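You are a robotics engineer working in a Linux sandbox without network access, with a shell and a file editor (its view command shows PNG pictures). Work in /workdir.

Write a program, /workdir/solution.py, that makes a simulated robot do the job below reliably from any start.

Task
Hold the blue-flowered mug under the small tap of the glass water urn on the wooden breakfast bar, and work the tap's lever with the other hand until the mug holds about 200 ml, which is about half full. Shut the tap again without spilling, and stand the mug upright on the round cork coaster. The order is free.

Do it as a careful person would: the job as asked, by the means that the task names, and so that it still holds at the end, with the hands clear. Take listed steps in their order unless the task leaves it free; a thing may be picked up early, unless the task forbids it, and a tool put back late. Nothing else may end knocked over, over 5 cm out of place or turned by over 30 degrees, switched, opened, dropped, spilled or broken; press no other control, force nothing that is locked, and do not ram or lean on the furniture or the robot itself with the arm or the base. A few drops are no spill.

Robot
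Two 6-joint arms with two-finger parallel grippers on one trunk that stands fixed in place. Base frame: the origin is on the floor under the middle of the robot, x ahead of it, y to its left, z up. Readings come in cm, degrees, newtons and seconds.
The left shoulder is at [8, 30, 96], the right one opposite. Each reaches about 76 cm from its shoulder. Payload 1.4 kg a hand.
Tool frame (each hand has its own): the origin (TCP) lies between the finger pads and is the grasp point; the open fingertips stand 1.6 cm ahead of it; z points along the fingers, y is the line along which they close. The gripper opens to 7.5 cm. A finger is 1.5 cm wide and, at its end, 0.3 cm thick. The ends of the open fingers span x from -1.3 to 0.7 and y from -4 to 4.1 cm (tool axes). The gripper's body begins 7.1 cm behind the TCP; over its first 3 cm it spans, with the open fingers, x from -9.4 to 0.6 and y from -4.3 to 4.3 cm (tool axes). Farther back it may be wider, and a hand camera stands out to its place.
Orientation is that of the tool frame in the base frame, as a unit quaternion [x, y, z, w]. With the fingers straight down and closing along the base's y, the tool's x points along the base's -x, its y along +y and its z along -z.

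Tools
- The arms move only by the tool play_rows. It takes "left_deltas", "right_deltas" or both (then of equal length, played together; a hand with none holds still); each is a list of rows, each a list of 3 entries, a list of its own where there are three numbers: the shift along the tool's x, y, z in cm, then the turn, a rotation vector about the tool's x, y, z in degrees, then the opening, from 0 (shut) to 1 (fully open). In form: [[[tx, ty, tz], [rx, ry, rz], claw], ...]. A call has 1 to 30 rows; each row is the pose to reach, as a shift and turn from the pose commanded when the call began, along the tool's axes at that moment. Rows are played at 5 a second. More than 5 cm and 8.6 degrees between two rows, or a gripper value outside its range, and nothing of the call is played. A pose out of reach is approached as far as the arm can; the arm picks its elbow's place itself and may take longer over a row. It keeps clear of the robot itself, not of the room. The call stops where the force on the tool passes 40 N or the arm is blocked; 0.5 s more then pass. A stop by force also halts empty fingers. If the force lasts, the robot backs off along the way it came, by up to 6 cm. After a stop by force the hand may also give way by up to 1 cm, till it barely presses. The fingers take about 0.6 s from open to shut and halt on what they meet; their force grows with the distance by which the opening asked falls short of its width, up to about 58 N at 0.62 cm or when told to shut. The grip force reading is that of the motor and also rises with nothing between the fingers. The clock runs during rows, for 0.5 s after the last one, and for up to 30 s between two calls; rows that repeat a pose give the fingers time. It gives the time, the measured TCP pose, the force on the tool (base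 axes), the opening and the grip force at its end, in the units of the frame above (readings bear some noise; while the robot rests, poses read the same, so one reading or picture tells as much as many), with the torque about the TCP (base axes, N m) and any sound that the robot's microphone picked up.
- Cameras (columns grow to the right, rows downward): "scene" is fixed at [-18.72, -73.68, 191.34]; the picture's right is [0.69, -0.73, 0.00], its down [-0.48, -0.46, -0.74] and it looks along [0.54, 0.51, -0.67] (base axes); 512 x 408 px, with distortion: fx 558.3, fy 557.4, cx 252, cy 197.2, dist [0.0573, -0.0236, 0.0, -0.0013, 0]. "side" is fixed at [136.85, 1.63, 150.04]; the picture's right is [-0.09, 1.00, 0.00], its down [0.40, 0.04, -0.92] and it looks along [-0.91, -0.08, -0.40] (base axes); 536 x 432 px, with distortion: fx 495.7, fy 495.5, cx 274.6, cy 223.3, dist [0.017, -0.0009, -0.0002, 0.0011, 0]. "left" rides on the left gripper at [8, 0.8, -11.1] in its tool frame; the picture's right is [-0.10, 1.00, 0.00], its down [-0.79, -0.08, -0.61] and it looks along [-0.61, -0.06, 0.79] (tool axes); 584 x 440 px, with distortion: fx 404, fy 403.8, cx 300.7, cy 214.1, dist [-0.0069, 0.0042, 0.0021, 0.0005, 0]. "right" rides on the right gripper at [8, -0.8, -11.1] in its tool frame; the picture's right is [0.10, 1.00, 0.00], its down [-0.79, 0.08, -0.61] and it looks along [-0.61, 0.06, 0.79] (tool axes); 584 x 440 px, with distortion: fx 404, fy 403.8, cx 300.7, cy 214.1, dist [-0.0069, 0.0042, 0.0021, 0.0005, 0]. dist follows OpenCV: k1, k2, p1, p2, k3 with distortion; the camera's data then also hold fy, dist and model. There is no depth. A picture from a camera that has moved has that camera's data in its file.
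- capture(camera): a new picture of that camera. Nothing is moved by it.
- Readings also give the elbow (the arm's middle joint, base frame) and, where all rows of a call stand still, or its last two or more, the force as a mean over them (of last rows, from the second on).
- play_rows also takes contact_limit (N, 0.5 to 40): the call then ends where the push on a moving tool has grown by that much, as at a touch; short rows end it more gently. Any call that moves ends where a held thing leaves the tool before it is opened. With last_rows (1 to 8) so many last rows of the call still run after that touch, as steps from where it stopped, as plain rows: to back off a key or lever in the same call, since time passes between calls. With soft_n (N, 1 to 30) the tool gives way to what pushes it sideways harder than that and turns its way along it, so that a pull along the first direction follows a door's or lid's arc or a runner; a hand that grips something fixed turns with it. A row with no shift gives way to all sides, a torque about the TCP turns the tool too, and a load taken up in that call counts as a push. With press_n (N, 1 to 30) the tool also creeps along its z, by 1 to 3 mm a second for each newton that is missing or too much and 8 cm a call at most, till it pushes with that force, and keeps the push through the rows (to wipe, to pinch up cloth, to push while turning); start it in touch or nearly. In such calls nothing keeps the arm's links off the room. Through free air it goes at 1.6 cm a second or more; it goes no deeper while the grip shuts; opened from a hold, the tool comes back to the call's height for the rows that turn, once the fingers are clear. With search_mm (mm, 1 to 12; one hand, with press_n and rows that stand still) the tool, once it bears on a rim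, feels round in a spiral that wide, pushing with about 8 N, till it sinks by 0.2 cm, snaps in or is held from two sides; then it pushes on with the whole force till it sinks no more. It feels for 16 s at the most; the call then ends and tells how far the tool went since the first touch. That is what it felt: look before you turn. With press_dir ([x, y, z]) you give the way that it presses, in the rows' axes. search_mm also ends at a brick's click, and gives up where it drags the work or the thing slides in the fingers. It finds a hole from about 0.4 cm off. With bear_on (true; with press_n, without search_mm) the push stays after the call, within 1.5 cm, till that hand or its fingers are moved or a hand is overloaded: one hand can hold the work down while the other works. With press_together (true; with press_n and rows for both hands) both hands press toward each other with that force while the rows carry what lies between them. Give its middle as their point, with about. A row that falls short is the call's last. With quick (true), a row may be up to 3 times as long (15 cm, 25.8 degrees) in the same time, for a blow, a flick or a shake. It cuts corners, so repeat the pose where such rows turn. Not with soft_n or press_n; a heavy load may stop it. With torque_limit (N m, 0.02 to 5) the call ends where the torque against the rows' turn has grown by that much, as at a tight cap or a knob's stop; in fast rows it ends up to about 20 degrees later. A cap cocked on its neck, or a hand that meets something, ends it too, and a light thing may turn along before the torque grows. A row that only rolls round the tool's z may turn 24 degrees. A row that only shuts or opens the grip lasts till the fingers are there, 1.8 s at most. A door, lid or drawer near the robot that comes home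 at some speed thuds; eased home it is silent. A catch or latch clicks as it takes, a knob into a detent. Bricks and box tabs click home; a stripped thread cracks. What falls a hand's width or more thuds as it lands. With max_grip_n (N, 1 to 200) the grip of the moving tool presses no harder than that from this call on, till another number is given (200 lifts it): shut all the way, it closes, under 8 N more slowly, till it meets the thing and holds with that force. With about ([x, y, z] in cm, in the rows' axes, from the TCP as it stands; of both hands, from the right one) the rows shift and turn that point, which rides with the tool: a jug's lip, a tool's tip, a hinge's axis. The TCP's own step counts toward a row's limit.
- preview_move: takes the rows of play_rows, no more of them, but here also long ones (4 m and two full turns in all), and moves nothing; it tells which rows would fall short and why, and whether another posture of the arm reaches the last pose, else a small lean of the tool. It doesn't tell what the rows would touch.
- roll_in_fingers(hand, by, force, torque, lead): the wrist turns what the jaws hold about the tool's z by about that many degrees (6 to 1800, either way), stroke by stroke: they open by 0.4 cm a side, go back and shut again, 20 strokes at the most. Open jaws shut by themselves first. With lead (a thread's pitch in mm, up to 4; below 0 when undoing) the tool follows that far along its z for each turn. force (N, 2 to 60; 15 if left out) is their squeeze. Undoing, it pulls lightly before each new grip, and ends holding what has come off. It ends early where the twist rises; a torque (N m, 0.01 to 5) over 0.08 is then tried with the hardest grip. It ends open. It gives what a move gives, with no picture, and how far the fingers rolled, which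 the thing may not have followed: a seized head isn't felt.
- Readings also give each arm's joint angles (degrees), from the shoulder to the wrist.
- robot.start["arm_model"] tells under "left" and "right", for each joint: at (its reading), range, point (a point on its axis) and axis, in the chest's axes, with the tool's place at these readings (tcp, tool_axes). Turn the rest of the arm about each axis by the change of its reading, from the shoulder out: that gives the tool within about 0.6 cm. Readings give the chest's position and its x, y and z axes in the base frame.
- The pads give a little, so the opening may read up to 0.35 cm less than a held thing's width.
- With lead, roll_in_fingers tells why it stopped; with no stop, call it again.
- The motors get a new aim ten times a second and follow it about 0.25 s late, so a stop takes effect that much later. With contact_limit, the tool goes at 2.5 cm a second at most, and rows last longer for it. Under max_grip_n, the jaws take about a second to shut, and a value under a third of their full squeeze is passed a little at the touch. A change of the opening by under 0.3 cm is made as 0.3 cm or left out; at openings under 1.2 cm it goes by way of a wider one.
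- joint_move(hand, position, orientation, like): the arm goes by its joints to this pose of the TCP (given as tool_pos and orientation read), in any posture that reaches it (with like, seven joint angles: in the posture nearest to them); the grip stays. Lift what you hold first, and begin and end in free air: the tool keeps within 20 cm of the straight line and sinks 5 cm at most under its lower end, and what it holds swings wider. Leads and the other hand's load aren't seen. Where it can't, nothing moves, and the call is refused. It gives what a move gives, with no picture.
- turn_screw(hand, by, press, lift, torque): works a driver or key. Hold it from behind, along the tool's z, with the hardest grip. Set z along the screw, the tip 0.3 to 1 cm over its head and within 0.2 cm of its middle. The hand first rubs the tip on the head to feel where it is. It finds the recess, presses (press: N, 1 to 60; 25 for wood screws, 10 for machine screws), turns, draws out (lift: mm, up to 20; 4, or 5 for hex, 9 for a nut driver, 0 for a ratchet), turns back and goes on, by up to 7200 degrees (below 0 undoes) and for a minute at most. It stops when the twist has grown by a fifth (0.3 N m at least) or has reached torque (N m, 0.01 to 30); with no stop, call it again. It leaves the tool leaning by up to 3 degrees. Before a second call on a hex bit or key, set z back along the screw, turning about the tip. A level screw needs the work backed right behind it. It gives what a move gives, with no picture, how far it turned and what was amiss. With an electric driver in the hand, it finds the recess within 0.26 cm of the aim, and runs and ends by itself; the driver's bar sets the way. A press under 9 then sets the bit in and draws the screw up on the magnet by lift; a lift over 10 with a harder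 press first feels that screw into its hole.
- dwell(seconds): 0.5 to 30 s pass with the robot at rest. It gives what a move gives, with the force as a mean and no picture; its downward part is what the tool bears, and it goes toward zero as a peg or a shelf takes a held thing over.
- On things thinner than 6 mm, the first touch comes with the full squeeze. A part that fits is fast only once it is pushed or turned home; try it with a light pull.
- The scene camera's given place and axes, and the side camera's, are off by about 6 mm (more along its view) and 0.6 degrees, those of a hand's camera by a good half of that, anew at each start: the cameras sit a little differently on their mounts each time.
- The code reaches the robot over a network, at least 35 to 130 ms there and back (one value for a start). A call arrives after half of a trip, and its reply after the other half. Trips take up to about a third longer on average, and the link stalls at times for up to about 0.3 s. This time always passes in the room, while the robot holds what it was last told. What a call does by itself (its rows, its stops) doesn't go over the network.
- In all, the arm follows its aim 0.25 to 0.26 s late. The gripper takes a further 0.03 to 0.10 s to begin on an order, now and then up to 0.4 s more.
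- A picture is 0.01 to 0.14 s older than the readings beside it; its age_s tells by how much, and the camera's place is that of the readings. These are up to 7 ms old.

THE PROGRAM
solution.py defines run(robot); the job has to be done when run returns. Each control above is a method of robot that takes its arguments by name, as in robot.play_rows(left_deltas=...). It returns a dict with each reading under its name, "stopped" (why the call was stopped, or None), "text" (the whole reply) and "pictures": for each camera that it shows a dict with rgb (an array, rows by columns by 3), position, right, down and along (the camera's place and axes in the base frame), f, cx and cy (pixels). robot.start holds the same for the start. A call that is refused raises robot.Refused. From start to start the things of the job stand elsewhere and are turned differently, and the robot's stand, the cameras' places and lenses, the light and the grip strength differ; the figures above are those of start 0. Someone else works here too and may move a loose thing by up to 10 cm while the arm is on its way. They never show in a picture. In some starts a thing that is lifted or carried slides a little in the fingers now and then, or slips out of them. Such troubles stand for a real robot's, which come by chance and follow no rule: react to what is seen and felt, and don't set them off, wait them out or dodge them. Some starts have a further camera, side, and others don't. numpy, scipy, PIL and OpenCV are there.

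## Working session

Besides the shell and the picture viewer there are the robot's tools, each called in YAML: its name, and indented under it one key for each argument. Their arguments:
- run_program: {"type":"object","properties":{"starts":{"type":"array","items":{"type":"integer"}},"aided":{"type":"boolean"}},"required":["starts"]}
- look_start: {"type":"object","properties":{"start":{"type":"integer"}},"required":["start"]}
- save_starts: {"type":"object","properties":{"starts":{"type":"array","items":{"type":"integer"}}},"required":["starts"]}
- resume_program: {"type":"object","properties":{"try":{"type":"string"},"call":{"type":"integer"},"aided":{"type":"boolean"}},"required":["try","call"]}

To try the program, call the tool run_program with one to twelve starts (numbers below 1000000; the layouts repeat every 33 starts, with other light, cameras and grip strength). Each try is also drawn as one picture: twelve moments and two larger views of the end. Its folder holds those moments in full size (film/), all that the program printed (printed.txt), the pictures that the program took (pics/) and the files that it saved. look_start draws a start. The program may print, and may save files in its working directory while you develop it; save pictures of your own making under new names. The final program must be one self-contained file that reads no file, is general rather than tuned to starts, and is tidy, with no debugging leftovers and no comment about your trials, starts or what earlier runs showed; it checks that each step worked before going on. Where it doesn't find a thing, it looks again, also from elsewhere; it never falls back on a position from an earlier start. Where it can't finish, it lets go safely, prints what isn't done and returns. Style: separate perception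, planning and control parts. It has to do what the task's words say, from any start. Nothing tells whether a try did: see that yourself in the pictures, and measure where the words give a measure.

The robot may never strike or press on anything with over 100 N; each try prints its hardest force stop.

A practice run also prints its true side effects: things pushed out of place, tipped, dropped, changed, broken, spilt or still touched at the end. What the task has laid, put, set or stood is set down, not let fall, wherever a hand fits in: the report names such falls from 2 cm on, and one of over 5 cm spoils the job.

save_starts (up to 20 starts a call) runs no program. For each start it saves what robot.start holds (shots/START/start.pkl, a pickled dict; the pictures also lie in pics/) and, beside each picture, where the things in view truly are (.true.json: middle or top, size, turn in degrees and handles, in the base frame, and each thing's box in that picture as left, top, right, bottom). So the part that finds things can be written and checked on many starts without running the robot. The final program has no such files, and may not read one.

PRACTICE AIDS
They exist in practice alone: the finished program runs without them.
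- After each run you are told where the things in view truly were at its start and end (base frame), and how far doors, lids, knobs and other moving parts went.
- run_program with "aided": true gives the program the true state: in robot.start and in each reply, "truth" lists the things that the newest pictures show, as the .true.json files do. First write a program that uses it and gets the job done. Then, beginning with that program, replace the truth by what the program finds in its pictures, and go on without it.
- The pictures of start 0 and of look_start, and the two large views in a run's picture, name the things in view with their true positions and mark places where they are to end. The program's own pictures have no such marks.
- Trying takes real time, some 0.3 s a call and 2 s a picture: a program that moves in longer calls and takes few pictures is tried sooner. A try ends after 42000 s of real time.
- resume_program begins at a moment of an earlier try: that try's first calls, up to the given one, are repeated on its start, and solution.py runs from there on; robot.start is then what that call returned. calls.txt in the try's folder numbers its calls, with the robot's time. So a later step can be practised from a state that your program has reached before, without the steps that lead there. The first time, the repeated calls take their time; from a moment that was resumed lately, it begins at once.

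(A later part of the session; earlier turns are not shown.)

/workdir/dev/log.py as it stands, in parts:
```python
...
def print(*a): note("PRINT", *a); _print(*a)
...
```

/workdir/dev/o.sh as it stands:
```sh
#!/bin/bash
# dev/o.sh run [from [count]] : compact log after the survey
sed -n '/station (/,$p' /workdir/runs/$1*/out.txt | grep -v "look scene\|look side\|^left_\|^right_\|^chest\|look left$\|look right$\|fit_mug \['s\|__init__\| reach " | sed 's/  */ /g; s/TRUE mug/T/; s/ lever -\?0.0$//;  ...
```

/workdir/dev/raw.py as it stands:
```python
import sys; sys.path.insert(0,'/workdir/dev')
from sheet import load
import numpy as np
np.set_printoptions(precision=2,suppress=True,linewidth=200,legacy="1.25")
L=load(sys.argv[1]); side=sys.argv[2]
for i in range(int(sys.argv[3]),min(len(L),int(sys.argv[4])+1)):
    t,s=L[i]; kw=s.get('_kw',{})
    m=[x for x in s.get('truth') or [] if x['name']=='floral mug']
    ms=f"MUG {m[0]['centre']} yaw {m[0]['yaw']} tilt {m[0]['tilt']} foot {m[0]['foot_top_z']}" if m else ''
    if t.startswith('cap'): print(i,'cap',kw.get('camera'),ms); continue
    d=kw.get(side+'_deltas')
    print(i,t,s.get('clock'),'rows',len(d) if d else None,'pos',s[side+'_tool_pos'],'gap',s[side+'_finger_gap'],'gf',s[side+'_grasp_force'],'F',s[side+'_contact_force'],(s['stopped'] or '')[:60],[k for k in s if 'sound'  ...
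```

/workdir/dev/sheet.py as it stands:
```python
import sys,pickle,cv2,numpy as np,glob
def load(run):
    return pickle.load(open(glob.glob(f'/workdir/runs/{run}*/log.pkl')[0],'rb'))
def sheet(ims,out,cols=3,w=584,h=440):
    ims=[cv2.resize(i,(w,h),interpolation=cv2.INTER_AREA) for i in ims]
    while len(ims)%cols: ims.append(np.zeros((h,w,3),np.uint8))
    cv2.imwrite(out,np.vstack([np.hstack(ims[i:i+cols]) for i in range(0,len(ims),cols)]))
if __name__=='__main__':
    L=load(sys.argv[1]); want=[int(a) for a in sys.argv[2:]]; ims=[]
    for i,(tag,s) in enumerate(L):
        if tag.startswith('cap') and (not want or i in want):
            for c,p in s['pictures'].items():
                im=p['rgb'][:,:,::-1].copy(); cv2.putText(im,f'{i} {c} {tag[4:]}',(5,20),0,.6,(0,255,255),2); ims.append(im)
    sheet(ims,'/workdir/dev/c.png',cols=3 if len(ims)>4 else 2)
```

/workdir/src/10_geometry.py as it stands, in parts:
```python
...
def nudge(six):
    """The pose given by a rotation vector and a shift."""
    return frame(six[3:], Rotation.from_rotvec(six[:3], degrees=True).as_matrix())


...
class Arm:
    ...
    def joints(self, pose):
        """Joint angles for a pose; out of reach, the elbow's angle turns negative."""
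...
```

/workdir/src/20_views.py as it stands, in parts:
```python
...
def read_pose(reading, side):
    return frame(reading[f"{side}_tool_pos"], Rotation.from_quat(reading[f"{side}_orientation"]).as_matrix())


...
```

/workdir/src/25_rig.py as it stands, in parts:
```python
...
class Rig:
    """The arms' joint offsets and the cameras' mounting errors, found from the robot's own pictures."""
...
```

View /workdir/dev/c.png

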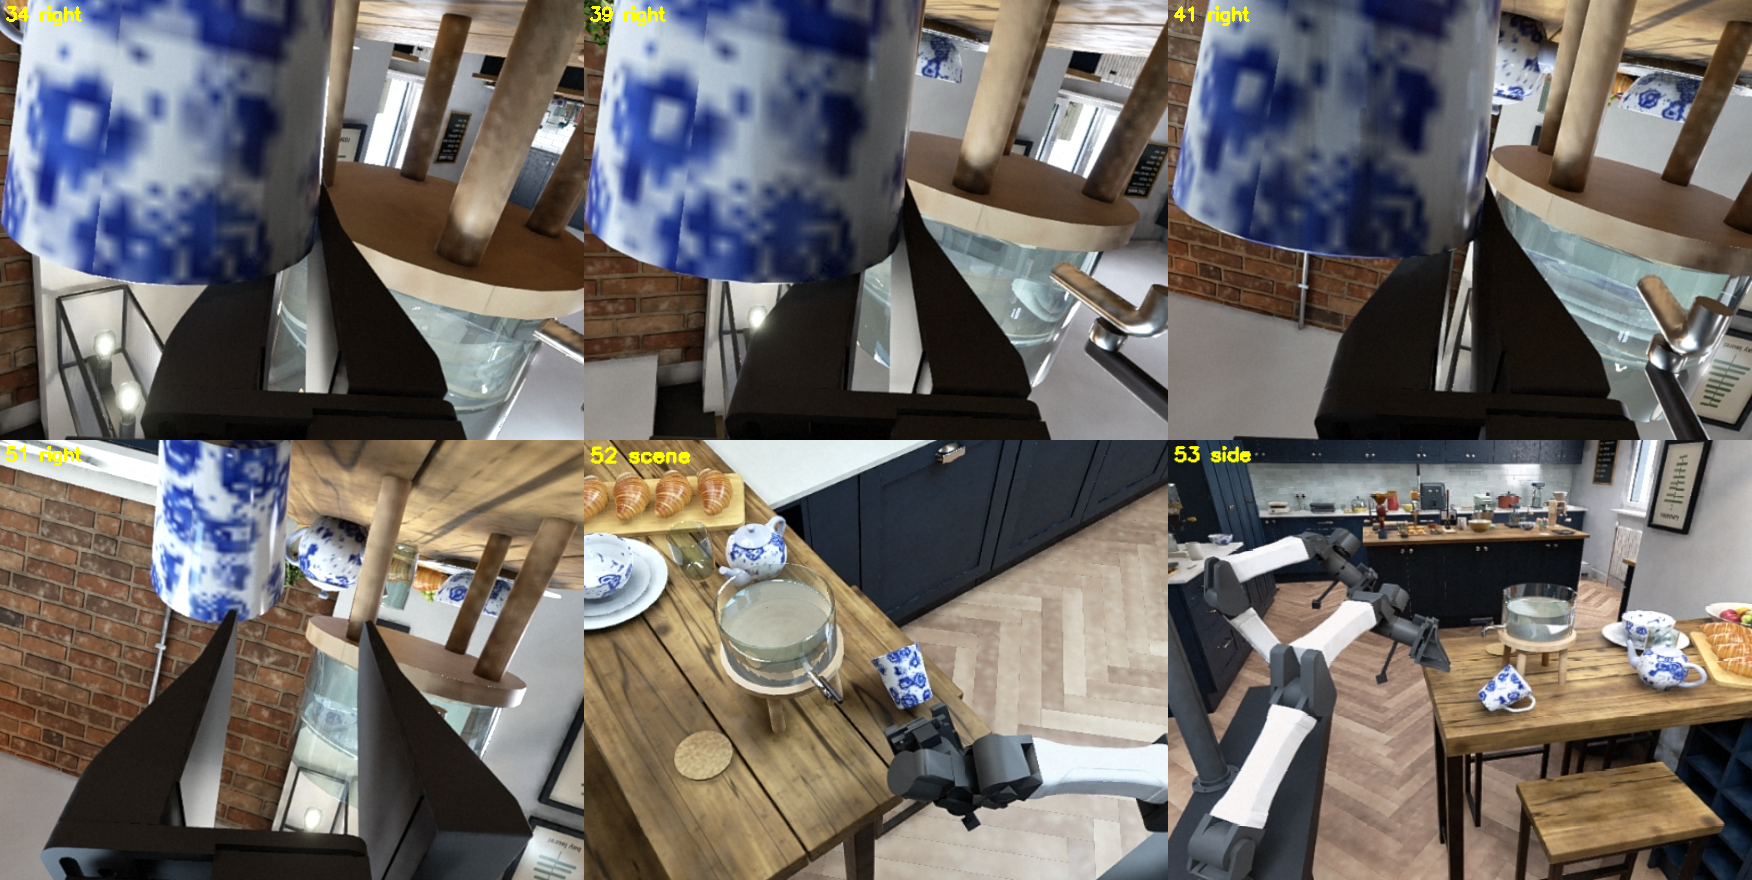

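```bash
cd /workdir/dev; cat > jr.py <<'EOF'
exec(open('/workdir/dev/lib.py').read())
L=load(sys.argv[1]); side=sys.argv[2]; rig=Rig(L[0][1]); arm=rig.arms[side]; aim=read_pose(L[0][1],side)
for i,(t,s) in enumerate(L[:int(sys.argv[4])+1]):
    d=s.get('_kw',{}).get(side+'_deltas')
    if d: aim=aim@nudge(np.r_[d[-1][1],d[-1][0]])
    if s.get('stopped'): aim=read_pose(s,side)
    if d and i>=int(sys.argv[3]):
        print(i,np.array(s[side+'_tool_pos']),'aim',aim[:3,3],'q',arm.joints(read_pose(s,side)).round(1),'cmd-q',(arm.joints(aim)-arm.joints(read_pose(s,side))).round(1),'F',s[side+'_contact_force'],[k[:40] for k in s if 'reach' in k or 'keep' in k])
EOF
python3 jr.py 029_start109 right 36 50
```

```text
36 [ 67.4    1.63 107.89] aim [ 67.63   1.29 112.7 ] q [25.2 48.4 33.  21.1 11.  -8.7] cmd-q [-0.3 -2.1 -1.1 -3.5  0.1 -1. ] F [-9.7, -3.8, -6.8] []
38 [ 60.12   3.22 108.09] aim [ 60.11   3.23 111.62] q [ 35.3  33.   57.5  13.2 -14.   -2.8] cmd-q [ 0.2 -1.9 -0.4 -2.9 -0.8 -0.1] F [9.2, 5.1, -0.8] []
40 [ 55.23   6.61 107.6 ] aim [ 55.28   6.68 108.89] q [ 48.5  46.7  30.1  40.9 -53.8  18.3] cmd-q [ 0.3 -0.1 -0.9 -1.5 -1.7 -0.4] F [-5.0, -7.2, -6.1] []
42 [ 54.86   6.02 105.62] aim [ 54.96   5.73 105.09] q [ 48.2  58.9   5.7  64.5 -54.9  28.4] cmd-q [-0.1  1.4 -1.7  1.3 -0.6 -0.3] F [-5.1, -7.1, -3.1] []
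43 [ 54.64   6.34 105.58] aim [ 54.4    6.21 103.93] q [ 48.7  59.2   5.7  64.1 -55.7  27.9] cmd-q [ 0.1  2.1 -1.7  2.7  0.  -0.3] F [-2.4, -3.5, 0.5] []
44 [ 54.75   6.11 105.5 ] aim [ 54.69   5.9  102.52] q [ 48.4  56.7  10.8  61.2 -55.5  27.8] cmd-q [-0.3  5.6 -6.8  6.6  1.2  0.4] F [1.3, 4.4, 7.4] []
45 [ 54.79   6.16 105.44] aim [ 54.55   5.87 101.47] q [ 48.4  58.2   7.9  63.  -55.4  28.1] cmd-q [-0.3  4.9 -3.9  5.9  1.6  0.4] F [-3.9, -4.4, 4.3] []
46 [ 54.86   6.16 105.46] aim [ 54.5    5.92 101.39] q [ 48.3  59.6   4.8  64.8 -55.1  28.3] cmd-q [-0.2  3.5 -0.8  4.2  1.5  0.3] F [-3.4, -3.1, 3.9] []
47 [ 54.87   6.32 105.42] aim [ 54.96   6.31 100.2 ] q [ 48.5  62.2  -4.   66.8 -55.8  28. ] cmd-q [-0.4  2.5  8.   0.3  1.9  0.3] F [-5.1, -2.1, 7.5] []
48 [ 54.81   6.45 105.28] aim [54.59  6.22 98.6 ] q [ 48.7  60.9   3.3  64.8 -56.   27.6] cmd-q [-0.6  4.9  0.7  4.3  3.1  1.1] F [-5.5, -4.4, 8.5] []
49 [ 55.07   6.76 104.63] aim [54.59  6.22 98.6 ] q [ 48.7  61.7   3.2  63.8 -55.8  27.6] cmd-q [-0.6  4.1  0.8  5.2  2.9  1.1] F [-3.7, -2.9, 7.0] []
50 [ 46.03   9.02 105.92] aim [ 45.95   9.18 106.1 ] q [ 57.7  53.4  11.6  77.8 -60.4  40.8] cmd-q [ 0.2  1.4 -3.   1.6 -0.5  0.5] F [-3.2, -7.0, -3.4] []
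```

```bash
cd /workdir/dev; ./o.sh 029_start107 | grep -B4 "PRINT Could" | cut -c1-150;  ./o.sh 029_start107 | sed -n '/\] inspect$/,$p' | grep -v "fit_mug\|pattern\|check_hold\|look right" | cut -c1-140 | head -75
```

```text
 #37 [58.1] check_hold [56.68 -30.59 96.25] yaw -24 tilt 5.4 in hand [0.37 1.06 -0.23] [4.91 -1.58 3.5 ]
#37 [58.1] carry_along
 #39 [61.7] look right T [54.94 -26.04 96.7 ] yaw -43.0 tilt 10
 pattern [-0.54 -7.99 -1.19 0. -0.11 -0.02] 0.61 610
PRINT Could not fill the mug this time, as the mug has slipped.
--
 #142 [229.6] fingers left 3.0 gap 2.99 F [-6.2, 2.1, -2.4] off [0.19 0.26 -0.03]
#143 [231.2] inspect
 #144 [231.2] look right T [59.78 -6.48 96.6 ] yaw -126.0 tilt 5 lever 1.1
 pattern [-0.62 3.8 0.08 0.07 0. 0.02] 0.96 792
PRINT Could not fill the mug this time, as the mug has slipped.
--
 #220 [358.0] look left T [76.59 12.46 97.7 ] yaw 173.0 tilt 1 lever 1.1
 pattern [0.09 0.56 0.03 0. -0.01 -0.02] 0.99 795
 #220 [358.0] check_hold [75.34 13.2 97.3 ] yaw 174 tilt 0.6 in hand [0.59 0.11 -0.31] [0.46 -4.4 0.21]
STOP 222 stopped in row 2 (left hand): the arm was blocked; the commanded pose is now the measured one
PRINT Could not stand it on the coaster this time, as a move ended early (stopped in row 2 (left hand): the arm was blocked; the commanded pose is now
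#102 [157.3] inspect
 #105 [161.8] look left T [59.6 -6.7 96.8] yaw -127.0 tilt 0
 fit_urn ['left'] [-0.11 -0.28 0.15 -0.13] 0.58 102
 #107 [163.5] look left T [60.9 -7.2 96.8] yaw -127.0 tilt 0
 fit_urn ['left'] [-0.15 0.12 -0.03 0.1 ] 0.53 99
 lever 5.0 0.72
 water [(3.45, 0.04)] lowest [2.75]
 #107 [163.5] inspect (5.0, None) expected 0 dose 0 urn [61.85 -8.71 94.8 ] yaw 135 tilt 0.0
#107 [163.5] pour 100.0
#107 [163.5] take_lever 0.0
 #109 [169.2] look left T [60.9 -7.2 96.8] yaw -127.0 tilt 0
 fit_urn ['left'] [0.01 0.13 0.41 0.66] 0.68 86
 #113 [174.5] fingers left 0.0 gap 0.77 F [4.5, -3.0, -0.4] off [0.16 0.31 -0.22]
 #115 [176.3] swing 0.0 -> 27.0 got 27.4 T [-0.27, -0.29, -0.19] F [-8.3, 9.5, 0.0]
#118 [188.3] shut 0.566927065858124 0.1874199888906105
 #119 [190.0] swing 27.4 -> -1.1 got -0.2 T [-0.17, -0.2, 0.26] F [-8.0, 4.2, -0.2]
 #120 [191.2] fingers left 3.0 gap 2.99 F [-5.2, 1.1, -0.7] off [0.06 0.25 -0.29]
#121 [192.8] inspect
 #126 [201.0] look left T [60.18 -8.38 96.9 ] yaw -126.0 tilt 1
 fit_urn ['left'] [1.74 0.66 -0.35 -0.14] 0.54 104
 #128 [202.6] look left T [59.88 -6.58 96.7 ] yaw -126.0 tilt 1
 fit_urn ['left'] [0.24 0.04 -0.02 0.02] 0.53 103
 lever 0.0 0.94
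 water [(3.9, 0.19)] lowest [2.7]
 #128 [202.6] inspect (0.0, 107.56395374641542) expected 101 dose 326 urn [61.09 -8.31 95.34] yaw 137 tilt 0.0
#128 [202.6] pour 92.43604625358458
#128 [202.6] take_lever 0.0
 #130 [208.4] look left T [59.88 -6.58 96.7 ] yaw -126.0 tilt 1
 fit_urn ['left'] [-0.09 0.14 0.06 0.19] 0.51 75
 #135 [214.7] fingers left 0.0 gap 0.77 F [-3.4, 2.5, 0.1] off [0.03 -0.05 -0.04]
 #137 [216.5] swing 0.0 -> 27.0 got 27.1 T [-0.29, -0.01, -0.2] F [-4.9, 4.6, -0.3]
#140 [226.7] shut 0.2648504412101147 0.13335876963878945
 #141 [228.4] swing 27.2 -> -1.4 got -1.0 T [-0.2, -0.12, 0.22] F [-5.3, 1.1, -0.7]
 #142 [229.6] fingers left 3.0 gap 2.99 F [-6.2, 2.1, -2.4] off [0.19 0.26 -0.03]
#143 [231.2] inspect
PRINT Could not fill the mug this time, as the mug has slipped.
#144 [231.2] set_down
 #147 [236.5] fingers right 4.4 gap 4.39 F [2.3, 0.2, 4.9] off [0.05 0.33 0.91]
#150 [247.3] find_mug_again
 #152 [252.0] look left T [59.48 -6.78 95. ] yaw -126.0 tilt 0 lever 1.1
 find_mug 5.24
 handle -126.0 0.82 -0.76
 station (8.144720068263474, Station(grip='right', pitch=65, flank=0, heading=180.0), yaw=100.0, pitch=80, angle=27))
 legs 77 [('r', 65, 0, 180, [60.0, -7.0], -126)]
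#158 [266.4] pick_up 'right', pitch=65, flank=0, heading=180.0)
 handle 0.0 0.58 -0.1
 #162 [270.6] sight [59.58 -6.99 94.93] yaw -126 tilt 0.0
 #164 [273.2] sight [59.73 -6.7 94.84] yaw -126 tilt 0.0
 #167 [277.8] fingers right 0.0 gap 0.76 F [-3.1, 0.3, -0.6] off [0.12 -0.14 0.01]
#171 [281.1] carry_along
#174 [284.1] inspect
 #177 [288.6] look left T [59.45 -6.46 97.1 ] yaw -125.0 tilt 1 lever 1.1
 fit_urn ['left'] [-1.24 0.25 0.14 0.12] 0.66 101
 lever 0.0 0.98
 water [(1.95, 0.04), (6.5, 0.23)] lowest [1.8]
 #177 [288.6] inspect (0.0, 209.64848609184767) expected 201 dose 610 urn [60.77 -8.08 95.65] yaw 136 tilt 0.0
#178 [293.1] stand_on_coaster
 legs 199 [('r', 65, 0, 180, [62.0, 1.0], 176), ('l', 65, 0, 180, [75.0, 13.0], 161)]
#178 [293.1] carry_along
#186 [304.1] set_down
 #189 [309.2] fingers right 4.4 gap 4.45 F [-0.4, 0.7, 1.7] off [0.3 -0.35 0.06]
 handle -2.0 0.68 -0.28
 #193 [311.8] sight [62.19 0.39 94.83] yaw 174 tilt 0.0
 legs 129 [('l', 65, 0, 180, [75.0, 13.0], 174)]
#193 [311.8] pick_up 'left', pitch=65, flank=0, heading=180.0)
 #196 [322.8] look left T [62.09 -0.21 95. ] yaw 174.0 tilt 0 lever 1.1
 handle 0.0 0.38 -0.24
 #198 [322.8] sight [61. 0.15 95.29] yaw 174 tilt 0.0
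 #200 [325.0] look left T [62.09 -0.21 95. ] yaw 174.0 tilt 0 lever 1.1
 #200 [325.0] sight [61.17 0.31 95.3 ] yaw 174 tilt 0.0
 #202 [328.2] fingers left 0.0 gap 0.76 F [-5.0, 3.5, 0.2] off [0.16 0.02 -0.2 ]
 #203 [328.2] look left T [62.09 -0.24 95.1 ] yaw 173.0 tilt 1 lever 1.1
 #206 [331.4] look left T [62.59 -0.21 97.6 ] yaw 174.0 tilt 2 lever 1.1
#206 [331.4] carry_along
 #208 [334.2] look left T [65.89 2.59 98.1 ] yaw 174.0 tilt 3 lever 1.1
```

```bash
cd /workdir/dev; python3 jr.py 029_start107 left 208 226 | cut -c1-170;  python3 raw.py 029_start107 right 31 44 | cut -c1-200;  for r in 118 111 126 99; do echo == $r; ./o.sh 029_start$r | grep -B5 "PRINT Could" | grep -v "fit_mug\|find_mug\|set_down" | head -34 | cut -c1-150; done
```

```text
209 [ 63.12   7.27 105.85] aim [ 64.39   7.18 111.14] q [-25.9  31.7  58.4  21.2  17.5  -7.4] cmd-q [ 0.3 -1.2 -2.3 -5.9  0.3  0.4] F [-6.8, 3.2, -6.4] []
211 [ 67.31  11.05 106.34] aim [ 68.46  11.01 111.87] q [-19.8  38.3  46.7  25.9  11.6  -5. ] cmd-q [ 0.2 -1.4 -2.1 -6.1  0.3  0.5] F [-8.3, 2.3, -7.8] []
213 [ 69.89  13.57 106.76] aim [ 70.96  13.58 112.7 ] q [-16.3  40.5  45.6  20.4   8.3  -2.7] cmd-q [ 0.2 -1.  -2.9 -6.   0.   0.3] F [-9.7, 2.4, -6.9] []
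215 [ 69.96  13.54 106.9 ] aim [ 70.96  13.59 112.68] q [-16.3  40.8  44.9  20.9   8.3  -2.6] cmd-q [ 0.1 -1.4 -1.7 -7.1  0.6  0.2] F [-2.9, 0.4, -3.3] []
216 [ 69.97  13.68 105.56] aim [ 71.04  13.65 111.21] q [-16.1  41.   46.6  19.9   7.7  -2.5] cmd-q [ 0.1 -1.4 -1.7 -6.9  0.4  0.1] F [3.1, -1.1, 0.0] []
221 [ 68.35  13.3  105.36] aim [ 68.89  13.18 113.03] q [-17.1  36.8  54.4  16.    8.9  -2.4] cmd-q [-0.1 -3.3 -1.5 -7.   0.5 -0.1] F [8.8, -2.2, -3.7] []
222 [ 67.46  13.91 103.49] aim [ 67.46  13.91 103.49] q [-16.5  36.6  55.1  20.1   7.8  -2.8] cmd-q [0. 0. 0. 0. 0. 0.] F [-1.6, -0.4, -1.3] []
223 [ 67.21  13.78 103.31] aim [ 66.93  13.98 103.96] q [-16.7  34.7  61.   13.2   7.9  -2.7] cmd-q [-0.1 -1.1  0.7 -0.1  0.6  0.5] F [5.4, -2.3, 0.5] []
224 [ 67.28  13.77 103.25] aim [ 66.96  13.97 103.54] q [-16.7  34.7  61.5  12.3   8.   -2.8] cmd-q [-0.1 -0.9  0.6  0.4  0.4  0.5] F [5.3, -0.7, 1.4] []
225 [ 67.68  13.68 104.37] aim [ 66.96  13.97 103.54] q [-16.7  34.5  61.4  10.2   8.1  -2.7] cmd-q [-0.1 -0.7  0.8  2.5  0.3  0.5] F [3.7, -1.0, 1.3] []
226 [ 59.28  14.43 107.74] aim [ 58.44  14.41 106.92] q [-19.2  13.9  86.7   1.6  10.6  -3.2] cmd-q [-0.3 -0.6 -0.5  4.6  0.2 -0.6] F [6.0, -1.2, 1.5] []
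31 cap right MUG [56.7, -32.7, 100.0] yaw -33.0 tilt 0 foot [95.0, 105.0]
32 play_rows 53.7 rows 10 pos [52.66, -29.05, 102.45] gap 4.37 gf 0.1 F [2.4, -1.3, 0.0]  [] MUG [56.7, -32.7, 100.0] yaw -33.0 tilt 0 foot [95.0, 105.0]
33 play_rows 54.9 rows 2 pos [52.78, -29.08, 102.48] gap 1.15 gf 51.6 F [4.2, -1.7, 3.1]  [] MUG [56.6, -32.9, 100.1] yaw -36.0 tilt 1 foot [95.0, 105.2]
34 cap right MUG [56.6, -32.9, 100.1] yaw -36.0 tilt 1 foot [95.0, 105.2]
35 play_rows 57.1 rows 7 pos [52.86, -29.16, 103.85] gap 0.79 gf 51.4 F [-6.2, 2.2, -5.7]  [] MUG [57.3, -32.0, 101.2] yaw -26.0 tilt 7 foot [95.7, 106.7]
36 play_rows 58.1 rows 2 pos [52.87, -29.04, 104.0] gap 0.79 gf 51.9 F [5.5, -2.0, 1.0]  [] MUG [57.5, -31.7, 101.4] yaw -25.0 tilt 8 foot [95.8, 107.1]
37 cap right MUG [57.5, -31.7, 101.4] yaw -25.0 tilt 8 foot [95.8, 107.1]
38 play_rows 61.7 rows 14 pos [52.66, -23.5, 104.29] gap 0.65 gf 51.6 F [4.9, -2.0, -0.2]  [] MUG [56.4, -27.4, 101.7] yaw -43.0 tilt 10 foot [96.0, 107.5]
39 cap right MUG [56.4, -27.4, 101.7] yaw -43.0 tilt 10 foot [96.0, 107.5]
40 play_rows 63.9 rows 7 pos [52.72, -23.5, 103.02] gap 0.65 gf 51.9 F [6.9, -1.2, 1.4]  [] MUG [56.4, -27.5, 100.5] yaw -43.0 tilt 10 foot [94.7, 106.3]
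41 play_rows 65.8 rows 6 pos [52.6, -23.51, 102.92] gap 0.65 gf 52.7 F [1.3, -0.3, 1.7]  [] MUG [56.3, -27.5, 100.5] yaw -43.0 tilt 11 foot [94.7, 106.4]
42 play_rows 67.0 rows 2 pos [52.69, -23.43, 102.95] gap 4.45 gf 0.0 F [3.6, -0.2, 1.4]  [] MUG [57.1, -26.1, 100.0] yaw -23.0 tilt 0 foot [95.0, 105.0]
43 play_rows 70.2 rows 13 pos [45.38, -28.6, 107.89] gap 4.45 gf 0.0 F [3.5, -0.1, 1.5]  [] MUG [57.1, -26.1, 100.0] yaw -23.0 tilt 0 foot [95.0, 105.0]
44 play_rows 72.5 rows 8 pos [30.81, -40.93, 109.47] gap 4.45 gf 0.0 F [1.7, -0.7, 1.8]  [] MUG [57.1, -26.1, 100.0] yaw -23.0 tilt 0 foot [95.0, 105.0]
== 118
 #41 [61.6] look right T [37.38 -18.24 97.2 ] yaw -78.0 tilt 2
 pattern [0.06 -0.34 -0.28 0.04 -0.06 0.03] 0.87 638
 #41 [61.6] check_hold [38.4 -18. 96.8] yaw -77 tilt 1.1 in hand [-0.47 0.26 -0.52] [0.83 1.98 -0.02]
 #43 [65.2] look right T [42.22 -13.57 95.4 ] yaw -105.0 tilt 1
 pattern [-0.06 -0.07 0.01 0.01 -0. 0. ] -0.01 638
PRINT Could not fill the mug this time, as the mug has slipped.
--
 pattern [-0.39 -0.28 0.1 -0. -0. 0. ] 1.0 620
 #69 [111.2] check_hold [42.73 -13.28 96.37] yaw -106 tilt 1.4 in hand [-0.22 -0.37 -0.54] [-1.21 0.93 0.6 ]
#69 [111.2] carry_along
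 #71 [113.5] look right T [44.92 -14.37 95.7 ] yaw -105.0 tilt 5
 pattern [0.78 0.1 0.1 0.02 -0.01 -0.05] 0.24 620
PRINT Could not fill the mug this time, as the mug has slipped.
--
 #188 [297.8] fingers left 0.0 gap 0.78 F [1.8, -2.5, -0.1] off [-0.02 0.1 -0.2 ]
 #189 [297.8] look left T [58.8 4.77 95. ] yaw 179.0 tilt 0 lever 0.2
 #195 [303.7] look left T [58.9 4.6 96.2] yaw 180.0 tilt 17 lever 0.2
 pattern [-0.24 0.6 -0.78 0.07 -0.02 -0.07] 0.1 714
PRINT Could not stand it on the coaster this time, as the mug has slipped.
--
 #218 [346.7] fingers left 0.0 gap 0.78 F [3.8, -3.8, 1.6] off [0.04 0.05 0.09]
 #219 [346.7] look left T [58.8 4.1 95. ] yaw 180.0 tilt 0 lever 0.2
 #225 [352.6] look left T [59. 3.9 96.1] yaw 180.0 tilt 15 lever 0.2
 pattern [0.09 18.06 -0.13 0.02 -0. 0.11] 0.96 761
PRINT Could not stand it on the coaster this time, as the mug has slipped.
== 111
 #35 [55.7] fingers right 0.0 gap 1.15 F [-2.5, 0.3, 0.1] off [0.27 0.09 0.1 ]
 #36 [55.7] look right T [64.57 -40.6 95. ] yaw -30.0 tilt 0
 #40 [59.7] look right T [65.67 -41.01 95.1 ] yaw -40.0 tilt 1
 pattern [-0.61 0.38 0.68 0.04 0. -0.05] -0.06 786
PRINT Could not fill the mug this time, as the mug has slipped.
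--
 #139 [213.8] swing 35.0 -> -1.5 got -0.7 T [0.12, -0.44, 0.61] F [-5.9, -5.3, -0.6]
 #140 [215.4] fingers right 3.0 gap 3.0 F [-0.1, -0.8, 0.4] off [0.02 0.24 -0.15]
#141 [216.9] inspect
 #142 [216.9] look left T [54.32 -19.23 95.7 ] yaw 105.0 tilt 9
 pattern [0.45 8.06 0.01 0.05 0. 0.03] 0.97 760
PRINT Could not fill the mug this time, as the mug has slipped.
== 126
 #50 [72.8] sight [50.79 -25.44 95.01] yaw 159 tilt 0.0
 legs 90 [('r', 65, 0, 180, [56.0, -6.0], -126)]
#50 [72.8] pick_up 'right', pitch=65, flank=0, heading=180.0)
 #52 [77.9] look right T [58.95 -23.65 95. ] yaw 158.0 tilt 0
PRINT Could not fill the mug this time, as the mug is not where it was.
--
 handle 160.0 0.46 -0.23
 station (8.061009274984565, Station(grip='right', pitch=65, flank=0, heading=180.0), yaw=105.0, pitch=80, angle=35))
PRINT Could not fill the mug this time, as the hands have no way to bring the mug there.
--
 handle 160.0 0.34 -0.41
 station (8.061009274984565, Station(grip='right', pitch=65, flank=0, heading=180.0), yaw=105.0, pitch=80, angle=35))
PRINT Could not fill the mug this time, as the hands have no way to bring the mug there.
--
 handle 158.0 0.17 -0.48
 station (8.061009274984565, Station(grip='right', pitch=65, flank=0, heading=180.0), yaw=105.0, pitch=80, angle=35))
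PRINT Could not fill the mug this time, as the hands have no way to bring the mug there.
--
 handle 158.0 0.2 -0.47
 station (8.061009274984565, Station(grip='right', pitch=65, flank=0, heading=180.0), yaw=105.0, pitch=80, angle=35))
PRINT Could not fill the mug this time, as the hands have no way to bring the mug there.
--
 handle 158.0 0.21 -0.49
 station (8.061009274984565, Station(grip='right', pitch=65, flank=0, heading=180.0), yaw=105.0, pitch=80, angle=35))
PRINT Could not fill the mug this time, as the hands have no way to bring the mug there.
--
 handle 158.0 0.19 -0.49
 station (8.061009274984565, Station(grip='right', pitch=65, flank=0, heading=180.0), yaw=105.0, pitch=80, angle=35))
PRINT Could not fill the mug this time, as the hands have no way to bring the mug there.
--
 handle 158.0 0.21 -0.47
 station (8.061009274984565, Station(grip='right', pitch=65, flank=0, heading=180.0), yaw=105.0, pitch=80, angle=35))
PRINT Could not fill the mug this time, as the hands have no way to bring the mug there.
--
== 99
 handle 4.0 0.18 0.06
 #56 [85.6] sight [53.57 -17.77 95.51] yaw 127 tilt 0.0
 #58 [87.9] look left T [56.42 -24.76 95. ] yaw 124.0 tilt 0
PRINT Could not fill the mug this time, as the mug is not where it was.
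```

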